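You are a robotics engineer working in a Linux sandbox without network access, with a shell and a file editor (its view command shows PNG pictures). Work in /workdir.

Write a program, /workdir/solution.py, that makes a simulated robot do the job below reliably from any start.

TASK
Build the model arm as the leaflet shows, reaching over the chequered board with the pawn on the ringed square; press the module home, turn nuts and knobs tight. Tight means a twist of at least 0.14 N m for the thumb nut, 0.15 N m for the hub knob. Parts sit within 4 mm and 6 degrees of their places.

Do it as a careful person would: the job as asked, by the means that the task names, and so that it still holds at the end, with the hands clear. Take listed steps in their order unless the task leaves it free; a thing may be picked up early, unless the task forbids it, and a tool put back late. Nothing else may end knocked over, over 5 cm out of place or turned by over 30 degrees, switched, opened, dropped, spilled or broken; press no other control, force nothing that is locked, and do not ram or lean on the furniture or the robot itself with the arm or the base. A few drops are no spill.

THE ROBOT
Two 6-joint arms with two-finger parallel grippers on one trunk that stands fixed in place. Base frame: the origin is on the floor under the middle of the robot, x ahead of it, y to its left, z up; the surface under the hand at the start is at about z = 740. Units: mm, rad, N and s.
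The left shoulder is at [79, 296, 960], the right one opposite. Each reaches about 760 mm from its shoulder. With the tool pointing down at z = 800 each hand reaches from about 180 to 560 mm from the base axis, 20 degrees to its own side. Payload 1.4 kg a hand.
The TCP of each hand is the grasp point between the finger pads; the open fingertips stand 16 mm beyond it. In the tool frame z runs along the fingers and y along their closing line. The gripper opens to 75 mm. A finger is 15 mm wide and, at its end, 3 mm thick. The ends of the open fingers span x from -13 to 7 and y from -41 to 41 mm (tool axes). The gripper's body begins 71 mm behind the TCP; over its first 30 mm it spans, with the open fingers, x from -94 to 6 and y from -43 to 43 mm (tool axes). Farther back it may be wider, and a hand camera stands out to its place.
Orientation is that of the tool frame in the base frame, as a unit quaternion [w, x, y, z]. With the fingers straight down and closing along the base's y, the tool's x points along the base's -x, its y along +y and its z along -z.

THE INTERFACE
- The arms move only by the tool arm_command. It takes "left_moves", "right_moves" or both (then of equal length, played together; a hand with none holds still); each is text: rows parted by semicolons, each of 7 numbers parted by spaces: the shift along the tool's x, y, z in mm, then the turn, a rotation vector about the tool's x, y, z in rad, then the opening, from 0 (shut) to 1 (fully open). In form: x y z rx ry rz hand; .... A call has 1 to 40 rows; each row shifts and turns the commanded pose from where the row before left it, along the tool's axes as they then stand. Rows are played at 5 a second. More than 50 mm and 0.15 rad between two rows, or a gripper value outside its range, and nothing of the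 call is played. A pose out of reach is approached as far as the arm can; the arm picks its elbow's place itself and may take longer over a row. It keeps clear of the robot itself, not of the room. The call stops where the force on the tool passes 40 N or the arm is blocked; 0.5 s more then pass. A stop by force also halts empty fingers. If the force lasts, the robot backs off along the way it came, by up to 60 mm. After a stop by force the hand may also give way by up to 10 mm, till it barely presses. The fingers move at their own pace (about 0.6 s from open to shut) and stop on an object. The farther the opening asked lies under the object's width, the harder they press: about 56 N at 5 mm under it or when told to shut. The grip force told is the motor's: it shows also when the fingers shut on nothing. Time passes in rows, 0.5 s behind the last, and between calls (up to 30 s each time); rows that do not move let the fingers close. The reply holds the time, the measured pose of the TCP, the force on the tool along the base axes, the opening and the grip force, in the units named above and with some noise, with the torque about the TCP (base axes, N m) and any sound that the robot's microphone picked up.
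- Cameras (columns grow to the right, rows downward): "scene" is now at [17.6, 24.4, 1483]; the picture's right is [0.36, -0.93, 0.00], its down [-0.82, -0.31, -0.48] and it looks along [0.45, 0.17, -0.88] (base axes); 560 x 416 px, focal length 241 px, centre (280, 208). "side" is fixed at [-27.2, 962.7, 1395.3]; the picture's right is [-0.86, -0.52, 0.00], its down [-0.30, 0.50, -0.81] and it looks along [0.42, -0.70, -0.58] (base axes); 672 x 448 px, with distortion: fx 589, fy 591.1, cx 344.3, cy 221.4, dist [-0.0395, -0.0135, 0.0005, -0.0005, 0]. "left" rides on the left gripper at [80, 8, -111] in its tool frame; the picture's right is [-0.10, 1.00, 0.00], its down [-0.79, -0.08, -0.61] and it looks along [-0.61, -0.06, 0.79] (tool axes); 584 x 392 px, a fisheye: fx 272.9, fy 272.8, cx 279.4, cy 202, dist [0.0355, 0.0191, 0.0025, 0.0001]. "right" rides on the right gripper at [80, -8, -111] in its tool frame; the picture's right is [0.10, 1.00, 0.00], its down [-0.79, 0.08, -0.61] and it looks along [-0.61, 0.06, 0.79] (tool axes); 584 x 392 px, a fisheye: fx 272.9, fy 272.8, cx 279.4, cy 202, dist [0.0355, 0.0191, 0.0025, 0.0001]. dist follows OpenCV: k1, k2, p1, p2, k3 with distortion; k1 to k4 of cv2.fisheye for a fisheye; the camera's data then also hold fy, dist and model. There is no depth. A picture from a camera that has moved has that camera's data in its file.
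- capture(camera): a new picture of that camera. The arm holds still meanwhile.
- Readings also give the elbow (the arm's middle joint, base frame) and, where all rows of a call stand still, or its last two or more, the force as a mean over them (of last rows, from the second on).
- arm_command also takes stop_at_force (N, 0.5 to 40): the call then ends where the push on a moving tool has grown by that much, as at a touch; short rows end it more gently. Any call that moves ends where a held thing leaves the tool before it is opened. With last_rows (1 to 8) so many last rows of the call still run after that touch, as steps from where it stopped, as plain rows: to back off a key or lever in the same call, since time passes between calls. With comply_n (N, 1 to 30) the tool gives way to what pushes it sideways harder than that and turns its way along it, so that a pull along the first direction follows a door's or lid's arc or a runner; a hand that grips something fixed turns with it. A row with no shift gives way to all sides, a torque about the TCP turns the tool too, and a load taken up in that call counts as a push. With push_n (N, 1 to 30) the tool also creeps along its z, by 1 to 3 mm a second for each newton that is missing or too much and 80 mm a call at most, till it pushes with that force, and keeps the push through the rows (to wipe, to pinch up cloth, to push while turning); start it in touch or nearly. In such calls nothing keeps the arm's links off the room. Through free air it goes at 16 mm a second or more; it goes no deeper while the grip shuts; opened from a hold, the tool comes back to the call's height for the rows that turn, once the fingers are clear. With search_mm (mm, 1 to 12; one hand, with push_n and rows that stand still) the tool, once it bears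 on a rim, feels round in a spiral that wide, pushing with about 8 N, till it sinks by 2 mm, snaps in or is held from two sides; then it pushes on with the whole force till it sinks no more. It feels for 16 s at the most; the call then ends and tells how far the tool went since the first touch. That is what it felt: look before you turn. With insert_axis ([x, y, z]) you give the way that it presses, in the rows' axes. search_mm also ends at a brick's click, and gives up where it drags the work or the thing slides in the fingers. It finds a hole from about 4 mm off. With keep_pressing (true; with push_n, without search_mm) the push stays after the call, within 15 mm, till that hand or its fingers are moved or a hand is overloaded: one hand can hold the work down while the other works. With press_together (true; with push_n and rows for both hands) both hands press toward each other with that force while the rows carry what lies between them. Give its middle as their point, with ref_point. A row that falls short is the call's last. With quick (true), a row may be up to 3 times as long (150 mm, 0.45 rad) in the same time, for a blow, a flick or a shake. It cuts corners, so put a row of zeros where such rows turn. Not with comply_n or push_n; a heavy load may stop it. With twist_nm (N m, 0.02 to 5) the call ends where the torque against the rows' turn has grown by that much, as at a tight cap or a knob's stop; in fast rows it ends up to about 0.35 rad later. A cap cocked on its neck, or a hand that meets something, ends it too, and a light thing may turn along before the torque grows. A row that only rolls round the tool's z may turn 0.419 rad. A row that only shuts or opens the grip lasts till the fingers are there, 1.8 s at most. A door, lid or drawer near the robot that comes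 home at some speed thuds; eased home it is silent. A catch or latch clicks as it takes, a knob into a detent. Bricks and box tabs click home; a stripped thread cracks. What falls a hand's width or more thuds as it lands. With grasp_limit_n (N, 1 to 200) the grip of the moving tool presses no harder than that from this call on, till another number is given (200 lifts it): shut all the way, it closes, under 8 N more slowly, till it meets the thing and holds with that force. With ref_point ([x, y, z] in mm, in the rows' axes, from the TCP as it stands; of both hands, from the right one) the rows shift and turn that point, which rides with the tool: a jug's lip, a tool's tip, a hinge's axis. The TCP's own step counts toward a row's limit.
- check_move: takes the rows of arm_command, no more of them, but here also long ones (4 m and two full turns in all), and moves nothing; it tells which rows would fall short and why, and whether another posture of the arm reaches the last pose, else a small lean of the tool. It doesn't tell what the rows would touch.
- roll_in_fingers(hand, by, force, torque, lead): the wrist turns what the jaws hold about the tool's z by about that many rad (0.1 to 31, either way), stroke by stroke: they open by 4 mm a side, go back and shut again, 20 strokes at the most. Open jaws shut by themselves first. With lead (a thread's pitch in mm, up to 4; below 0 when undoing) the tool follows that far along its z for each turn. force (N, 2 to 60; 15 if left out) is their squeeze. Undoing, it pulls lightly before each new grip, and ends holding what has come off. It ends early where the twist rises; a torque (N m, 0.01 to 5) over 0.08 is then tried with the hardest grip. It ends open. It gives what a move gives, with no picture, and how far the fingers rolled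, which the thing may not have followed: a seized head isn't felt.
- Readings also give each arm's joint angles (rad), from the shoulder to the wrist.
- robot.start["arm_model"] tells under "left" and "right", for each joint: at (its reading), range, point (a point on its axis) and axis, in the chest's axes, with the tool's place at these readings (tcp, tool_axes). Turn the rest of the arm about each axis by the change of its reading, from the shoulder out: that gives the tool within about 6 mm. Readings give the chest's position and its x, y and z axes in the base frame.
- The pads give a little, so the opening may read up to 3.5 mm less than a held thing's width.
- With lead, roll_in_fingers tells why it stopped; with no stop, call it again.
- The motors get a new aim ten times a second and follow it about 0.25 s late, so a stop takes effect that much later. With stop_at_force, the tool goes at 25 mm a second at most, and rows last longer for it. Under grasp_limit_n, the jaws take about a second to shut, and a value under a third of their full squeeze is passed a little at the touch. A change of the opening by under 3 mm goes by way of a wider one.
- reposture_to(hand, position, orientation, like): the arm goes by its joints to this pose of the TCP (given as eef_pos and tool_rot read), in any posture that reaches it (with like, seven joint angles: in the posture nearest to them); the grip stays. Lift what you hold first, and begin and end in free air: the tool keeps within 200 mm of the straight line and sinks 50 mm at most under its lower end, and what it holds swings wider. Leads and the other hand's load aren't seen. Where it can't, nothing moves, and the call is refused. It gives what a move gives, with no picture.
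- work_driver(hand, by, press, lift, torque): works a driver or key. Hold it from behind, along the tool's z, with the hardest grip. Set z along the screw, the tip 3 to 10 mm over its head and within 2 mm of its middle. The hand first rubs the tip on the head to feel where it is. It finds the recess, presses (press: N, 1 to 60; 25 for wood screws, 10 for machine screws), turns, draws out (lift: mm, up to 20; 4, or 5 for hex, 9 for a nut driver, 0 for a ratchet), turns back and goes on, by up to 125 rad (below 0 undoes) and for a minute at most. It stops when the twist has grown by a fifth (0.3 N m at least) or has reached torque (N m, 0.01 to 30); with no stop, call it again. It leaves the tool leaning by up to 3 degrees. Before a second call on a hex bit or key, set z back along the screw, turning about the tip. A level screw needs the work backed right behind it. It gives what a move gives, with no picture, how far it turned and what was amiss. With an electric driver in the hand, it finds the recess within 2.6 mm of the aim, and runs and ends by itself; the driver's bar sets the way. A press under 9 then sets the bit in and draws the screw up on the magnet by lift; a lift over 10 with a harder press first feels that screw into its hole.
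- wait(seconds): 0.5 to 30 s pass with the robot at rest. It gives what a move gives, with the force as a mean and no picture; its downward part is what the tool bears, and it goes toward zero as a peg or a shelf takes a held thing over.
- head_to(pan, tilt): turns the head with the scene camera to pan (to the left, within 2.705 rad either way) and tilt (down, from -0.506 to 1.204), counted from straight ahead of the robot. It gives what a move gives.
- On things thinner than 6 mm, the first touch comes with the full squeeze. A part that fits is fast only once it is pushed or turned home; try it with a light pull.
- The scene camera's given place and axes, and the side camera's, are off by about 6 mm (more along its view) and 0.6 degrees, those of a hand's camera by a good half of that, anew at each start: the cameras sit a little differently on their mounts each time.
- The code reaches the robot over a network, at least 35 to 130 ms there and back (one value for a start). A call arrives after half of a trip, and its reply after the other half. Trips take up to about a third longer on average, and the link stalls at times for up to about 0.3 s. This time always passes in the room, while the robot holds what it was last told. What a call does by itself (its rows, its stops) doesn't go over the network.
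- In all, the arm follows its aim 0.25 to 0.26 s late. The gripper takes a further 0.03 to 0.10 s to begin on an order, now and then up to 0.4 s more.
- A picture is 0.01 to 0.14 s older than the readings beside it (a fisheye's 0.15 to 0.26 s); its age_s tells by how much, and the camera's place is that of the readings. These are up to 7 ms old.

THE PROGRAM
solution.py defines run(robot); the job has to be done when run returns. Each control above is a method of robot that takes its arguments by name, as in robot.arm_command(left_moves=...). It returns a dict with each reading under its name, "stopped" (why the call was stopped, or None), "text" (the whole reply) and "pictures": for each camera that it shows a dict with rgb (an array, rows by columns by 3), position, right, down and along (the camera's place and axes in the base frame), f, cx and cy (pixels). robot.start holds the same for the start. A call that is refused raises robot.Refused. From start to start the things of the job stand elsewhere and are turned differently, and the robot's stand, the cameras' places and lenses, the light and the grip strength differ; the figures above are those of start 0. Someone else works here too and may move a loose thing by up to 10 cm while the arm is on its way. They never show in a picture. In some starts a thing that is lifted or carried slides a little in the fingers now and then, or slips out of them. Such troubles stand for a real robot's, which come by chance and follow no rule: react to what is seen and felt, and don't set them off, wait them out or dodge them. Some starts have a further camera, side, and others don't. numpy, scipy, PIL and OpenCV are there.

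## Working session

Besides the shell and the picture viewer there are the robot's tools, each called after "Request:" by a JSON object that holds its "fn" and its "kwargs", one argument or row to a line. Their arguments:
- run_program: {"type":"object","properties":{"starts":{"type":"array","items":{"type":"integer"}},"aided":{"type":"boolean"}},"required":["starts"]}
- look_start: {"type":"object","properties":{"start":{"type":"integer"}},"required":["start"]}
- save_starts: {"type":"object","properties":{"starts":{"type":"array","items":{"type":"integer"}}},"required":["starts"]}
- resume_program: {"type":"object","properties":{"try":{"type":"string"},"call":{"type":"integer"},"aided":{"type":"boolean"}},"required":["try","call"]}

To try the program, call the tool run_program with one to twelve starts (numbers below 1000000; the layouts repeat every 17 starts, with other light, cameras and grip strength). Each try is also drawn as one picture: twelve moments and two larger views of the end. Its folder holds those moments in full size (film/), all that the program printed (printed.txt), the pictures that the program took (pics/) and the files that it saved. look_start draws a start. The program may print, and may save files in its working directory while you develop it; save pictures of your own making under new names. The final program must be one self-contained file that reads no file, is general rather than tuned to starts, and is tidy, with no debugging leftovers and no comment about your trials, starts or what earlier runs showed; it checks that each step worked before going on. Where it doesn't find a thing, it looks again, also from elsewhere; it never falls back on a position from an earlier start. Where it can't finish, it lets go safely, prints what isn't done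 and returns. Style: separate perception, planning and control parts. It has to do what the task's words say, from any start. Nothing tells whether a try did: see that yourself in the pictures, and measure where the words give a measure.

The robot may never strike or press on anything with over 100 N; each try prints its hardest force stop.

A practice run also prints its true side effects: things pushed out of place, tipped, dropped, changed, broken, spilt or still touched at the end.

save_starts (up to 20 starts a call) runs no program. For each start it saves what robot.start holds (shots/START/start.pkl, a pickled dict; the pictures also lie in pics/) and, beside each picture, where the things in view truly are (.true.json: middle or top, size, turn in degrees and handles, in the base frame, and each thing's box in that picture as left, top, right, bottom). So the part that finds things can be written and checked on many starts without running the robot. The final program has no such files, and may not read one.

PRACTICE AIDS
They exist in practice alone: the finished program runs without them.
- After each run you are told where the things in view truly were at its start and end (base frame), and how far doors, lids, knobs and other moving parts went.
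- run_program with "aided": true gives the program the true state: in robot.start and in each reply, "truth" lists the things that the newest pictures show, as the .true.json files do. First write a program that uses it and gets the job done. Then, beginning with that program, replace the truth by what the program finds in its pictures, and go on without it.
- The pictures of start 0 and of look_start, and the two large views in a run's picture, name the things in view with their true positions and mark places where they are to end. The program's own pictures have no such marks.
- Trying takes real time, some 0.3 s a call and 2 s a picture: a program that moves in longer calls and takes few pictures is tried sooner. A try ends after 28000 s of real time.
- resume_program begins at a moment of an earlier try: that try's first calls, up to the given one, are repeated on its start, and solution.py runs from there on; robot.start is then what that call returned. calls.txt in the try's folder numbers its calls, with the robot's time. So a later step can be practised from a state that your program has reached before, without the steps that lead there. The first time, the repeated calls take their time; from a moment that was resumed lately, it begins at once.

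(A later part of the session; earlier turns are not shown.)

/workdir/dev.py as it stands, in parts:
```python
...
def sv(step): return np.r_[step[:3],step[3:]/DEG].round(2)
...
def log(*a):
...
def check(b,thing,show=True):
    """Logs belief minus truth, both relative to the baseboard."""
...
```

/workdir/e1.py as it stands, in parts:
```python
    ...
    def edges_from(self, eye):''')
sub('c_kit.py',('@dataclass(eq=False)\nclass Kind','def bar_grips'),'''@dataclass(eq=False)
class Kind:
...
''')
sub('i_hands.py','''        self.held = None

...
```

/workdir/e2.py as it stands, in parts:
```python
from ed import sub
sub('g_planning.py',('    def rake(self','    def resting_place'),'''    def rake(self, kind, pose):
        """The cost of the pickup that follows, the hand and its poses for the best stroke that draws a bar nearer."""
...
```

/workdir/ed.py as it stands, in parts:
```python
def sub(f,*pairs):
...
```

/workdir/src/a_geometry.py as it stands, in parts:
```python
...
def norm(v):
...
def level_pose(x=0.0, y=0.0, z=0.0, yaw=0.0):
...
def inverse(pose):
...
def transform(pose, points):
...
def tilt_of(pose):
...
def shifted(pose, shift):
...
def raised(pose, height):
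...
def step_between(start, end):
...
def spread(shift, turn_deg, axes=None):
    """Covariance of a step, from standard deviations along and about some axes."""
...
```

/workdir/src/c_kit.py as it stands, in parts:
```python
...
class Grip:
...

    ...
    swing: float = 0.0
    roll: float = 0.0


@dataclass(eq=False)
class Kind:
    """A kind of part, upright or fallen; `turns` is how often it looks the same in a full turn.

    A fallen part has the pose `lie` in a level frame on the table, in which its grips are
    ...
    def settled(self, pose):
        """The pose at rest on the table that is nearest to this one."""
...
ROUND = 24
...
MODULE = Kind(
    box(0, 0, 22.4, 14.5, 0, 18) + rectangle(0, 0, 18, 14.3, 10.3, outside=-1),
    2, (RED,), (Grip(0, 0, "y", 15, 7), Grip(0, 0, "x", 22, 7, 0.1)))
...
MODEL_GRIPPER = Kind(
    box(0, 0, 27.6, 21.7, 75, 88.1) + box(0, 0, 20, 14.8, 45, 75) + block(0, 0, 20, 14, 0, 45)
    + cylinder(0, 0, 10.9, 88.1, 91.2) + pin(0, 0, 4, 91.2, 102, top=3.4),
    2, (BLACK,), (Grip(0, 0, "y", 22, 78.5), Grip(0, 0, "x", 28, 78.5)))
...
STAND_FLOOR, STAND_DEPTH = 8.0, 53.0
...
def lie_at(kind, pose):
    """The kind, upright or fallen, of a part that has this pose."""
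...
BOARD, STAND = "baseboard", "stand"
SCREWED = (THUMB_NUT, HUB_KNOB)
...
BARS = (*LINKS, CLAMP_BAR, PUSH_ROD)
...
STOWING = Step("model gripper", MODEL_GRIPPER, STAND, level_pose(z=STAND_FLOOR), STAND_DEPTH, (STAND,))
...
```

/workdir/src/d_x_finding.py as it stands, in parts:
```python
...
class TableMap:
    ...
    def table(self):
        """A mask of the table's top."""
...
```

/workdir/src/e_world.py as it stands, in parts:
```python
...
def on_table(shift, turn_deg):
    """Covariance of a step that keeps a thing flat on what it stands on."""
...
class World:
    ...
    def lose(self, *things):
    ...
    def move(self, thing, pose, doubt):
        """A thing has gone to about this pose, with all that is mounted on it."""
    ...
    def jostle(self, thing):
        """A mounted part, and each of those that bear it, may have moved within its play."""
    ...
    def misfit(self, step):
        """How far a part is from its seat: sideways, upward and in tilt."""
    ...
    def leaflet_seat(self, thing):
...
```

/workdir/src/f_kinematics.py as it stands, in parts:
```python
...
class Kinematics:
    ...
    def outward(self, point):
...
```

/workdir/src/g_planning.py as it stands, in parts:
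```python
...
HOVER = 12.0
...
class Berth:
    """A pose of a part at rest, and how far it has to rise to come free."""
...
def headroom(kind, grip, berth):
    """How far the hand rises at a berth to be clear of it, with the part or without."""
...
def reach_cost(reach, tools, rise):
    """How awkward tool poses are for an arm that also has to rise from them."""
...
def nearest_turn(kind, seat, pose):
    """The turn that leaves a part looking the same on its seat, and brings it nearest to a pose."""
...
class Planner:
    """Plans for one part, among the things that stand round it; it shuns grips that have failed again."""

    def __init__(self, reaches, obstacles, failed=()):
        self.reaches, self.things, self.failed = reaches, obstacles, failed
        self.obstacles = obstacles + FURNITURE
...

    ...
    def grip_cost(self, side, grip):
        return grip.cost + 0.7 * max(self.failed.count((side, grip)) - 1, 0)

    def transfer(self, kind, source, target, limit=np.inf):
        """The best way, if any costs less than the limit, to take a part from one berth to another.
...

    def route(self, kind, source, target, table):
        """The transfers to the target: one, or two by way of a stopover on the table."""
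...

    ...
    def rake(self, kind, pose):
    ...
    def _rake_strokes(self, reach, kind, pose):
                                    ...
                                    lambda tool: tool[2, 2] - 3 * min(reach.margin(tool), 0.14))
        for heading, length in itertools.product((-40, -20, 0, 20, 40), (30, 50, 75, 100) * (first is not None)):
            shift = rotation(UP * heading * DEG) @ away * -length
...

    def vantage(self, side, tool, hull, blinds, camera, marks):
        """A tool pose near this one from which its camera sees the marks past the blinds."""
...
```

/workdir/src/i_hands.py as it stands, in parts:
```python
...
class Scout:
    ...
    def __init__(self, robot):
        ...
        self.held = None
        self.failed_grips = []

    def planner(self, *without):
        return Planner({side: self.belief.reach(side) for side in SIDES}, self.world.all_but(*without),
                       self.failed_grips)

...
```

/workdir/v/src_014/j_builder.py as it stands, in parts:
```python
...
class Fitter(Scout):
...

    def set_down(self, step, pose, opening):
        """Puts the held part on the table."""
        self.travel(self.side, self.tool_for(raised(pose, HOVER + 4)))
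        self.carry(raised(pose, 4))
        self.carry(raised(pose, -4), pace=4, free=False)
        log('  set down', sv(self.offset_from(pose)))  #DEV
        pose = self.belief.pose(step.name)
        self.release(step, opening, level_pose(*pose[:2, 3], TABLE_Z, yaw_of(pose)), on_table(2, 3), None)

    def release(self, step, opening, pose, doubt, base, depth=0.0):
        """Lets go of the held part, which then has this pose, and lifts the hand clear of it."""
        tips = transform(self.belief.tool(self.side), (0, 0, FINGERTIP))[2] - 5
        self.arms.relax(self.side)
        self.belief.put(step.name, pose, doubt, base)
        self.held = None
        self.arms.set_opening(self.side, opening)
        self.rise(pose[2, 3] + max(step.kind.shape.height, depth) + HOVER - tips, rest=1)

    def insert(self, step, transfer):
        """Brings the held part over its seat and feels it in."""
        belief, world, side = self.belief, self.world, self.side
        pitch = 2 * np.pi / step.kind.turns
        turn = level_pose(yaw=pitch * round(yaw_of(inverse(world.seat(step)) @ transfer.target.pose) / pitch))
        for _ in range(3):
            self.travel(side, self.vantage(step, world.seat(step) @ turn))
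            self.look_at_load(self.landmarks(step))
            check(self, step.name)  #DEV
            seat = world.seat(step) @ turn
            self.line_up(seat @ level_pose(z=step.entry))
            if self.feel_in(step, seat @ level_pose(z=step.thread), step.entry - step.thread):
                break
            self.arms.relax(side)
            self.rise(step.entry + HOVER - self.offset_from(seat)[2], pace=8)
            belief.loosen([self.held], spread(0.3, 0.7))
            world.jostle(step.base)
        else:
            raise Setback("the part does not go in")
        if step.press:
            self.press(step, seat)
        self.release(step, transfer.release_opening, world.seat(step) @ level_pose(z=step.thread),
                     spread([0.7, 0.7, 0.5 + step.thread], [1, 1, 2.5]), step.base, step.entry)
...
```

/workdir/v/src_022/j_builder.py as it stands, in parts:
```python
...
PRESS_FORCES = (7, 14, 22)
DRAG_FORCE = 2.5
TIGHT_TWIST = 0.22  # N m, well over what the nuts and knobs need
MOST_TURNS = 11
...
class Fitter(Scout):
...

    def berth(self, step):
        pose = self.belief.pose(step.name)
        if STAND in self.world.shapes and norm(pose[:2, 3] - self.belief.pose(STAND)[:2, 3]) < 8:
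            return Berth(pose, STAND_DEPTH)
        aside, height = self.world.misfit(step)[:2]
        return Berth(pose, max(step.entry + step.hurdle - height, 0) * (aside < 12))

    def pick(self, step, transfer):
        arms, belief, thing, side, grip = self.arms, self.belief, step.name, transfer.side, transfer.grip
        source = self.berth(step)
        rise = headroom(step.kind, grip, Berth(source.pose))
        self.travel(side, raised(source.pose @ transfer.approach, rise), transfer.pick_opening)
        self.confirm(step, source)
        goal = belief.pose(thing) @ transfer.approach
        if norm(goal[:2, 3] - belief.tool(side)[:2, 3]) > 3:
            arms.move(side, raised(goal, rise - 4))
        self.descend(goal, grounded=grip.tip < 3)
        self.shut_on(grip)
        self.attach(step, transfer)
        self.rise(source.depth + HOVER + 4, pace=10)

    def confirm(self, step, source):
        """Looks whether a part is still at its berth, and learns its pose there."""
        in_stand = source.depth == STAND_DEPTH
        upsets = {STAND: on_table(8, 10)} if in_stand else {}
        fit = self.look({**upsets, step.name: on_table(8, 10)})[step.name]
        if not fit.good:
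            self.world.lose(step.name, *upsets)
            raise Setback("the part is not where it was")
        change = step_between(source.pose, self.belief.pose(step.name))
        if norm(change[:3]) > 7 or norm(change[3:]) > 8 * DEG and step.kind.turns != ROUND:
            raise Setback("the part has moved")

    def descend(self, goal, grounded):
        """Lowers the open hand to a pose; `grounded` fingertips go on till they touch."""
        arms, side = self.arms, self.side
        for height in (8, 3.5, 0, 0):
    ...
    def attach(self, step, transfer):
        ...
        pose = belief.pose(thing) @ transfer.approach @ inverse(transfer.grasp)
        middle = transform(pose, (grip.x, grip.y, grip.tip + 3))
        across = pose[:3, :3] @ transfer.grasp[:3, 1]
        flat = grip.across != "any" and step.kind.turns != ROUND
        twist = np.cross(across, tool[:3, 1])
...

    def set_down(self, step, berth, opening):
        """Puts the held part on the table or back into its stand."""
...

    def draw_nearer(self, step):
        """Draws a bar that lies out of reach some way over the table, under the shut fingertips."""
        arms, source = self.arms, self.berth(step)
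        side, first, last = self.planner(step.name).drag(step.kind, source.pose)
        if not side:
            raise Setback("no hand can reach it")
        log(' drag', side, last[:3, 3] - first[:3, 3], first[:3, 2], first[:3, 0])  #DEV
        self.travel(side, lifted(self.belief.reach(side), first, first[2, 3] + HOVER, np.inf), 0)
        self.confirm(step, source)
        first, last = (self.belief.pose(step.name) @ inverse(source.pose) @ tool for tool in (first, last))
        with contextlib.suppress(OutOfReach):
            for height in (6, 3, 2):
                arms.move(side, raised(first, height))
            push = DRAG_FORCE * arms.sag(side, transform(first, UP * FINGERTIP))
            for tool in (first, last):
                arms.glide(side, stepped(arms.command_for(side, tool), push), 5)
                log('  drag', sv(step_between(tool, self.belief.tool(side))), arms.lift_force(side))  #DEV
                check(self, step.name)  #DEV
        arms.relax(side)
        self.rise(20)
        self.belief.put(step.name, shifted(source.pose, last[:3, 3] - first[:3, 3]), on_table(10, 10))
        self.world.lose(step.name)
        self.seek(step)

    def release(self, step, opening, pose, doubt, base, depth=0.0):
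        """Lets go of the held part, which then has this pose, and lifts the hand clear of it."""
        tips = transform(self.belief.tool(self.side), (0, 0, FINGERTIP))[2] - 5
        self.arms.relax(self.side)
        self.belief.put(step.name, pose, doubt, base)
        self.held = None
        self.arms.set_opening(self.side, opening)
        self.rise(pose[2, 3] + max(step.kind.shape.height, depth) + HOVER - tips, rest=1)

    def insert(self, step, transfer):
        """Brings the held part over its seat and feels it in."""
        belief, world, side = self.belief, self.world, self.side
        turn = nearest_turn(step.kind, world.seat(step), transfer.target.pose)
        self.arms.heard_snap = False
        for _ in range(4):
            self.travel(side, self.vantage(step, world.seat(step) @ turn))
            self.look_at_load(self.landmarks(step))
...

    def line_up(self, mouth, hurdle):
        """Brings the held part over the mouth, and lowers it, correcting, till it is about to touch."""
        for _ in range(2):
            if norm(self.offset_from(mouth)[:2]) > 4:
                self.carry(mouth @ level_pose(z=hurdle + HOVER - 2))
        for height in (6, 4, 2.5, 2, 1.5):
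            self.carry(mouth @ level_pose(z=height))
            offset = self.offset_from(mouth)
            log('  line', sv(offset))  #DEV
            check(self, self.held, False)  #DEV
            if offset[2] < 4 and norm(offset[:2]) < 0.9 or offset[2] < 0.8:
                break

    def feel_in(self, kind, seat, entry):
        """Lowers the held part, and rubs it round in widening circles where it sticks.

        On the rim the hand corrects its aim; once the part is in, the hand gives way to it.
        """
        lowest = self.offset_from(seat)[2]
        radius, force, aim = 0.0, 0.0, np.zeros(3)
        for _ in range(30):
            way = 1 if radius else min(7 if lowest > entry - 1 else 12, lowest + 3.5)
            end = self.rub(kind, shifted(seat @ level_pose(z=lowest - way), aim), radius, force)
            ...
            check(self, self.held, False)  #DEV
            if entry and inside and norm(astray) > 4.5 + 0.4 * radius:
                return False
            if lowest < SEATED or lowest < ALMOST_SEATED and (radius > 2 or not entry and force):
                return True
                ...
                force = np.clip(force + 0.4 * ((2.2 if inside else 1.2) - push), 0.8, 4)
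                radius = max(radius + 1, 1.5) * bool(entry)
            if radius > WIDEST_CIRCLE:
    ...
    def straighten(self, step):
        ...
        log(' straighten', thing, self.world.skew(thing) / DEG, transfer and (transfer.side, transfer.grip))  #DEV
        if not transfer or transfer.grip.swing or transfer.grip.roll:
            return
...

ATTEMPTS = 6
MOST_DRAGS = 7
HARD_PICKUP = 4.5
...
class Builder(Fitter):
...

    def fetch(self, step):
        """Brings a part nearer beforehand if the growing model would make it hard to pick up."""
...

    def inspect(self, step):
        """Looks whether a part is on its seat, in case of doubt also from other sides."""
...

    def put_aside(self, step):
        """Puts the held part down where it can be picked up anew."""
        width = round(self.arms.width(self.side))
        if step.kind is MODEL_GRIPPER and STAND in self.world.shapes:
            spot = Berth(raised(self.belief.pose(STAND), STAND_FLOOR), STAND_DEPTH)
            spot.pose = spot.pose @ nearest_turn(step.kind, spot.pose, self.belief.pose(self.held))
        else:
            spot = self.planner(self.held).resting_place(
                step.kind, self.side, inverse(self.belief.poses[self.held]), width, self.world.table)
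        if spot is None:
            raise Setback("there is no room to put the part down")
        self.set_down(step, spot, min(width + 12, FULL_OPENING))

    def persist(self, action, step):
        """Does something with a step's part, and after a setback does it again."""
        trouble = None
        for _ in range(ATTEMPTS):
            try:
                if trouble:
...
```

```bash
cd /workdir; cat > e3.py <<'E'
from ed import sub
sub('g_planning.py','(30, 50, 75, 100) *','(30, 50, 75, 100, 130) *')
sub('j_builder.py',
('    def berth(self','    def descend'),'''    def berth(self, step):
        pose = self.belief.pose(step.name)
        if tilt_of(pose) > 30 * DEG:
            return Berth(pose)
        if STAND in self.world.shapes and norm(pose[:2, 3] - self.belief.pose(STAND)[:2, 3]) < 8:
            return Berth(pose, STAND_DEPTH)
        aside, height = self.world.misfit(step)[:2]
        return Berth(pose, max(step.entry + step.hurdle - height, 0) * (aside < 12))

    def pick(self, step, transfer):
        arms, belief, thing, side, grip = self.arms, self.belief, step.name, transfer.side, transfer.grip
        self.tried_grips.append((side, grip))
        source = self.berth(step)
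        rise = headroom(transfer.kind, grip, Berth(source.pose))
        self.travel(side, raised(source.pose @ transfer.approach, rise), transfer.pick_opening)
        self.confirm(step, source)
        goal = belief.pose(thing) @ transfer.approach
        if norm(goal[:2, 3] - belief.tool(side)[:2, 3]) > 3:
            arms.move(side, raised(goal, rise - 4))
        self.descend(goal, grounded=grip.tip < 3)
        self.shut_on(grip)
        self.attach(step, transfer)
        self.rise(source.depth + HOVER + 4, pace=10)

    def confirm(self, step, source):
        """Looks whether a part is still at its berth, and learns its pose there."""
        upsets = {STAND: on_table(8, 10)} if source.depth == STAND_DEPTH else {}
        fit = self.look({**upsets, step.name: on_table(8, 10)})[step.name]
        if not fit.good:
            self.world.lose(step.name, *upsets)
            raise Setback("the part is not where it was")
        change = step_between(source.pose, self.belief.pose(step.name))
        if norm(change[:3]) > 7 or norm(change[3:]) > 8 * DEG * max(step.kind.turns - 2, 1):
            raise Setback("the part has moved")

''',
'''        middle = transform(pose, (grip.x, grip.y, grip.tip + 3))''','''        middle = transform(pose @ inverse(transfer.kind.lie), (grip.x, grip.y, grip.tip + 3))''',
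'''flat = grip.across != "any" and step.kind.turns != ROUND''','''flat = grip.across != "any" and transfer.kind.turns != ROUND''',
('    def set_down(self','    def vantage'),'''    def set_down(self, step, pose, opening):
        """Puts the held part on the table."""
        self.travel(self.side, self.tool_for(raised(pose, HOVER + 4)))
        self.line_up(pose, 0)
        self.touch_down(pose)
        rest = lie_at(step.kind, pose).settled(self.belief.pose(step.name))
        self.release(step, opening, rest, on_table(2, 3), None)

    def rake_in(self, step, side, tools):
        """Draws a bar that lies out of reach some way over the table with the shut fingertips."""
        arms, source = self.arms, self.berth(step)
        log(' rake', side, tools[1][:3, 3] - tools[0][:3, 3], tools[0][:3, 2], tools[0][:3, 0])  #DEV
        self.travel(side, lifted(self.belief.reach(side), tools[0], tools[0][2, 3] + HOVER + 6, np.inf), 0)
        self.confirm(step, source)
        first, last = (shifted(tool, (self.belief.pose(step.name) - source.pose)[:3, 3]) for tool in tools)
        with contextlib.suppress(OutOfReach):
            arms.move(side, raised(first, HOVER))
            self.descend(first, grounded=True)
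            for tool in straight(first, last, np.arange(1, 5) / 4):
                arms.move(side, tool, pace=6)
                log('  rake', sv(step_between(tool, self.belief.tool(side))), arms.lift_force(side))  #DEV
                check(self, step.name)  #DEV
        arms.relax(side)
        self.rise(20)
        self.belief.put(step.name, shifted(source.pose, (last - first)[:3, 3] * (0.6, 0.6, 0)), on_table(10, 10))
        self.world.lose(step.name)
        self.seek(step)

    def release(self, step, opening, pose, doubt, base, depth=0.0):
        """Lets go of the held part, which then has this pose, and lifts the hand clear of it."""
        tips = transform(self.belief.tool(self.side), (0, 0, FINGERTIP))[2] - 5
        self.arms.relax(self.side)
        self.belief.put(step.name, pose, doubt, base)
        self.held = None
        self.arms.set_opening(self.side, opening)
        self.rise(max(step.kind.shape.at(pose).height, pose[2, 3] + depth) + HOVER - tips, rest=1)

    def insert(self, step, pose, opening):
        """Brings the held part over its seat, turned as this pose is, feels it in and lets go."""
        world = self.world
        turn = nearest_turn(step.kind, world.seat(step), pose)
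        self.arms.heard_snap = False
        for _ in range(4):
            with contextlib.suppress(OutOfReach):
                if self.offer(step, turn):
                    break
            self.arms.relax(self.side)
            self.rise(max(step.entry + step.hurdle + HOVER - self.offset_from(world.seat(step))[2], 0), pace=8)
            self.belief.loosen([self.held], spread(0.3, 0.7))
            world.jostle(step.base)
        else:
            raise Setback("the part does not go in")
        if step is not STOWING:
            world.mounted.append(step.name)
        self.release(step, opening, raised(world.seat(step), step.drive * (step.kind in SCREWED)),
                     spread([0.7, 0.7, 0.7], [1, 1, 2]), step.base, step.entry + step.hurdle)
        world.jostle(step.base)

    def offer(self, step, turn):
        """Makes one try at getting the held part on to its seat; tells whether it has got there."""
        self.travel(self.side, self.vantage(step, self.world.seat(step) @ turn))
        self.look_at_load(self.landmarks(step))
        check(self, step.name)  #DEV
        seat = self.world.seat(step) @ turn
        self.line_up(seat @ level_pose(z=step.entry), step.hurdle)
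        if not step.entry:
            self.touch_down(seat)
            return True
        return (self.feel_in(step.kind, seat @ level_pose(z=step.drive), step.entry - step.drive)
                and (step.kind is not MODULE or self.press_home(seat)))

''',
('    def line_up(self','    def feel_in'),'''    def line_up(self, mouth, hurdle):
        """Brings the held part over the mouth, and lowers it, correcting, till it is about to touch."""
        for _ in range(2):
            if norm(self.offset_from(mouth)[:2]) > 4:
                self.carry(raised(mouth, hurdle + HOVER - 2))
        for height in (6, 4, 2.5, 2, 1.5):
            self.carry(raised(mouth, height))
            offset = self.offset_from(mouth)
            log('  line', sv(offset), self.arms.lift_force(self.side))  #DEV
            check(self, self.held, False)  #DEV
            touching = offset[2] < 0.8 or height < 4 and self.arms.lift_force(self.side) > TOUCH_FORCE
            if touching or offset[2] < 4 and norm(offset[:2]) < 0.9:
                break

    def touch_down(self, pose):
        """Lowers the held part till it has a pose or bears on what is under it."""
        for depth in (3.5, 5.5):
            if self.offset_from(pose)[2] > SEATED and self.arms.lift_force(self.side) < TOUCH_FORCE:
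                self.carry(raised(pose, -depth), pace=4, free=False)
                log('  touch', sv(self.offset_from(pose)), self.arms.lift_force(self.side))  #DEV

''',
'if entry and inside and norm','if inside and norm',
'and (radius > 2 or not entry and force):','and radius > 2:',
'radius = max(radius + 1, 1.5) * bool(entry)','radius = max(radius + 1, 1.5)',
'DRAG_FORCE = 2.5\n','TOUCH_FORCE = 4.0\n',
'if not transfer or transfer.grip.swing or transfer.grip.roll:','if not transfer or transfer.grip.askew:',
('    def fetch(self','    def inspect'),'''    def draw_nearer(self, step):
        """Rakes a bar in for as long as that makes it easier to pick up."""
        for _ in range(MOST_MOVES * (step.kind in BARS)):
            planner, source = self.planner(step.name), self.berth(step)
            pickup = planner.transfer(step.kind, source, None)
            if pickup and pickup.cost < HARD_PICKUP:
                return
            cost, side, tools = planner.rake(step.kind, source.pose)
            log(' rake?', pickup and pickup.cost, cost)  #DEV
            if not side or pickup and cost > pickup.cost - 0.5:
                return
            self.rake_in(step, side, tools)

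    def fetch(self, step):
        """Brings a part nearer beforehand if the growing model would make it hard to pick up."""
        self.draw_nearer(step)
        source, now, later = self.berth(step), self.planner(step.name), self.planner_when_due(step)
        kind = lie_at(step.kind, source.pose)
        pickup = now.transfer(kind, source, None)
        if not pickup or kind is not step.kind:
            return
        when_due = later.transfer(kind, source, None, pickup.cost + 0.5)
        if when_due and not later.is_tight(when_due, source):
            return
        target = Berth(self.world.leaflet_seat(step.name), step.entry + step.hurdle)
        for leg in now.detour(kind, source, target, self.world.table, later)[:1]:
            log('== fetch', step.name, leg.side, leg.cost, leg.grip, leg.target.pose[:3, 3])  #DEV
            self.pick(step, leg)
            self.set_down(step, leg.target.pose, leg.release_opening)

    def place(self, step):
        """Takes a part to its seat; if need be, it is first stood up or put down on the way."""
        world, thing = self.world, step.name
        self.draw_nearer(step)
        for _ in range(MOST_MOVES):
            source, target = self.berth(step), Berth(world.seat(step), step.entry + step.hurdle)
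            planner, kind = self.planner(thing), lie_at(step.kind, source.pose)
            fallen = step.kind not in (kind, MODEL_GRIPPER)
            route = planner.righting(kind, source, world.table) if fallen else planner.route(kind, source, target, world.table)
            log('==', thing, 'FALLEN' * fallen, [(t.side, round(t.cost, 1), tuple(round(x, 2) if isinstance(x, float) else x for x in vars(t.grip).values()), round(np.arcsin(-(kind.lie @ t.grasp)[2, 0]) / DEG)) for t in route])  #DEV
            if not route:
                break
            leg = route[0]
            self.pick(step, leg)
            if len(route) == 1 and not fallen:
                return self.insert(step, leg.target.pose, leg.release_opening)
            self.set_down(step, leg.target.pose, leg.release_opening)
            if kind is not step.kind:
                world.lose(thing)
                self.seek(step)
        raise Setback("no hand can take it to its place")

''',
('    def put_aside(self','    def persist'),'''    def put_aside(self, step):
        """Puts the held part down where it can be picked up anew."""
        width = round(self.arms.width(self.side))
        opening, grasp = min(width + 12, FULL_OPENING), inverse(self.belief.poses[self.held])
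        if step.kind is MODEL_GRIPPER and STAND in self.world.shapes:
            reach = self.belief.reach(self.side)
            poses = self.world.seat(STOWING) @ [level_pose(yaw=yaw) for yaw in (0, np.pi)]
            costs = reach_cost(reach, poses @ grasp, STAND_DEPTH + HOVER)
            if costs.min() < np.inf:
                return self.insert(STOWING, poses[costs.argmin()], opening)
        spot = self.planner(self.held).resting_place(step.kind, self.side, grasp, width, self.world.table)
        if spot is None:
            raise Setback("there is no room to put the part down")
        self.set_down(step, spot.pose, opening)

''',
'''        trouble = None
        for _ in range(ATTEMPTS):''','''        trouble = None
        self.tried_grips.clear()
        for _ in range(ATTEMPTS):''',
'MOST_DRAGS = 7','MOST_MOVES = 6','ATTEMPTS = 6','ATTEMPTS = 8')
sub('i_hands.py','self.failed_grips = []','self.tried_grips = []','self.failed_grips)','self.tried_grips)')
sub('c_kit.py','''    roll: float = 0.0

''','''    roll: float = 0.0

    @property
    def askew(self):
        return bool(self.swing or self.roll)

''')
sub('g_planning.py','it shuns grips that have failed again.','it shuns grips that were tried again.',
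'obstacles, failed=()):\n        self.reaches, self.things, self.failed = reaches, obstacles, failed','obstacles, tried=()):\n        self.reaches, self.things, self.tried = reaches, obstacles, tried',
'self.failed.count','self.tried.count',
'''    def route(self''','''    def is_tight(self, pickup, source):
        """Whether a pickup needs the jaws askew, or leaves the hand little room to draw back."""
        tool = source.pose @ pickup.approach
        back = UP - self.reaches[pickup.side].arm.outward(tool[:3, 3])
        return pickup.grip.askew or self.things.gap(hand_hull(FULL_OPENING), shifted(tool, 70 * back), 20) < 20

    def route(self''')
E
python e3.py; sed -i 's/dev.log=lambda \*a:print(\*a) if a\[0\] in(.SETBACK.,. stroke.) else 0/dev.log=lambda *a:print(*a[:4]) if a[0] in("SETBACK","== fetch"," rake?") else 0/' fake.py; (python fake.py 0 1 2 3 4 6 > v/f1.txt 2>&1 &  python fake.py 7 8 9 10 11 > v/f2.txt 2>&1; wait); cat v/f1.txt v/f2.txt
```

```text
== fetch second thumb nut left 0.6382271468144045
== fetch shoulder horn left 0.45163318075567194
== fetch push rod right 1.4290592192511056
0 t 928.1999999999982 69 527 cpu 26.70346164703369
== fetch shoulder knob left 0.0
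== fetch elbow knob right 0.0
== fetch shoulder knob left 0.0
1 t 957.7999999999992 71 557 cpu 22.9500515460968
== fetch shoulder servo left 1.6853185595567861
== fetch elbow horn right 2.2437673130193905
== fetch push rod right 3.1387629443181617
2 t 952.9999999999993 70 537 cpu 28.18604326248169
== fetch second counterweight right 0.6382271468144045
== fetch elbow horn left 0.2829200926440225
== fetch push rod left 0.1895282316478012
3 t 908.7999999999992 68 510 cpu 24.45186686515808
== fetch clamp bar left 1.0498644400846089
4 t 870.9999999999993 67 496 cpu 23.940401315689087
== fetch push rod left 1.1062536399215723
6 t 889.7999999999994 67 499 cpu 22.57594609260559
== fetch battery left 0.15955678670360135
== fetch second thumb nut left 0.27755650906854
== fetch push rod right 1.5882033745531938
7 t 950.9999999999985 69 527 cpu 23.21495246887207
== fetch push rod left 3.107573672237005
8 t 861.3999999999994 67 493 cpu 19.207083225250244
== fetch shoulder horn left 1.1346260387811633
== fetch push rod right 2.901490996347765
9 t 859.9999999999997 67 494 cpu 24.310702085494995
== fetch shoulder horn left 0.6964883246921272
== fetch shoulder knob left 0.41538199311703866
== fetch elbow horn right 1.6853185595567861
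== fetch elbow knob right 0.2772814737860518
== fetch push rod right 0.3349262888929858
10 t 926.7999999999986 69 523 cpu 21.426422834396362
== fetch push rod left 2.665144384878667
11 t 900.1999999999995 68 510 cpu 25.494242906570435
```

```bash
cd /workdir; ls; wc -l src/*.py; cat devrun.py; cat t54.py
```

```text
__pycache__
build.py
calib.py
dev.py
devrun.py
e1.py
e2.py
e3.py
ed.py
errs.py
exp.py
fake.py
fin.py
fl.py
lg.py
lib0.py
mont.py
pics
rec.py
runs
shots
show.py
solution.py
src
start0
t1.py
t10.py
t11.py
t12.py
t13.py
t14.py
t15.py
t16.py
t17.py
t18.py
t19.py
t2.py
t20.py
t21.py
t22.py
t23.py
t24.py
t25.py
t26.py
t27.py
t28.py
t29.py
t3.py
t30.py
t31.py
t32.py
t33.py
t34.py
t35.py
t4.py
t40.py
t41.py
t42.py
t43.py
t44.py
t45.py
t46.py
t47.py
t48.py
t49.py
t5.py
t50.py
t51.py
t52.py
t53.py
t54.py
t55.py
t56.py
t57.py
t58.py
t59.py
t6.py
t60.py
t61.py
t62.py
t63.py
t64.py
t65.py
t66.py
t67.py
t68.py
t7.py
t8.py
t9.py
up.py
v
yaws.py
   125 src/a_geometry.py
   240 src/b_shapes.py
    32 src/c_hand.py
   240 src/c_kit.py
   209 src/d_vision.py
   191 src/d_x_finding.py
   173 src/e_belief.py
   160 src/e_world.py
   114 src/f_kinematics.py
   350 src/g_planning.py
   178 src/h_arms.py
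   167 src/i_hands.py
   569 src/j_builder.py
  2748 total
from dev import *
import traceback
class Late(BaseException): pass
def go(b,R,first=0,last=99,cap=2100):
    out=[]
    R.cap=cap; R.Late=Late
    for i,step in list(enumerate(STEPS))[first:last]:
        save_state(b,i); t0=R.last['t']
        try: b.take_step(step); out.append('%d:%.0f'%(i,R.last['t']-t0))
        except Late: out.append('%d LATE'%i); break
        except Setback as e:
            out.append('%d FAIL %s'%(i,e)); log('FAIL',step.name,e); save_state(b,i+100); break
        except Exception:
            log(traceback.format_exc()); out.append('%d CRASH'%i); break
    else:
        save_state(b,min(last,len(STEPS)))
    print(' '.join(out)); R.cap=1e9
    try: b.park()
    except Exception as e: log('park',e)
def number(): return int(os.getcwd().split('start')[-1])
from fake import *
def setup(n,off=None):
    f=Fake(n); b=Builder(f); w=b.world
    B,L,F,cl,w.table=pickle.load(open('v/found%d.pkl'%n,'rb')); w.add(BOARD,BASEBOARD.shape,B,on_table(1,1)); w.scenery=LEAFLET_SHAPE.at(L)+Shape(cl); dev.find_parts=lambda *a:[(getattr(dev,k),P) for k,P in F]; dev.TableMap=lambda *a:0; w.find([],STEPS)
    tb=[t for t in f.start['truth'] if 'cheq' in t['name']][0]; W=level_pose(*(np.array(tb['centre'][:2])-B[:2,3]))
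    for k in w.shapes: b.belief.poses[k]=W@b.belief.poses[k]
    w.scenery=w.scenery.at(W)
    if off:
        for s in SIDES: b.belief.errors[s][3]=off*DEG; b.belief.errors[s][18]=off*3.85; b.belief.errors[s][20]=-off*.8
    return b
if __name__=='__main__':
    b=setup(5); P=b.belief.pose('push rod'); print(P[:3,3],yaw_of(P)/DEG,b.belief.pose(BOARD)[:3,3],yaw_of(b.belief.pose(BOARD))/DEG,b.world.scenery.solids[0].round())
    pl=b.planner('push rod')
    for s in SIDES:
        re=b.belief.reach(s); print(s,[norm((transform(P,(x,0,0))-re.arm.base)[:2]).round() for x in (-71,0,71)])
    for roll in (0,45,90,115):
        o=[]
        for lean in (30,40,50,55,60,65):
            ax=leaning_axes(lean*DEG)@rotation((0,0,roll*DEG)); H=hand_hull(0).corners@ax.T; tip=H[H[:,2].argsort()]; tips=(hand_hull(0).corners[:,2]>15)
            ok=H[~tips,2].min()-H[tips,2].min()
            r=max([r for r in range(500,800,2) if re.margin(make_pose(re.arm.base*(1,1,0)+(r,0,741-H[tips,2].min()),ax))>.02],default=0)
            o.append('%d:%d(%d)'%(lean,r+H[tips,0].mean(),ok))
        print(roll,o)
```

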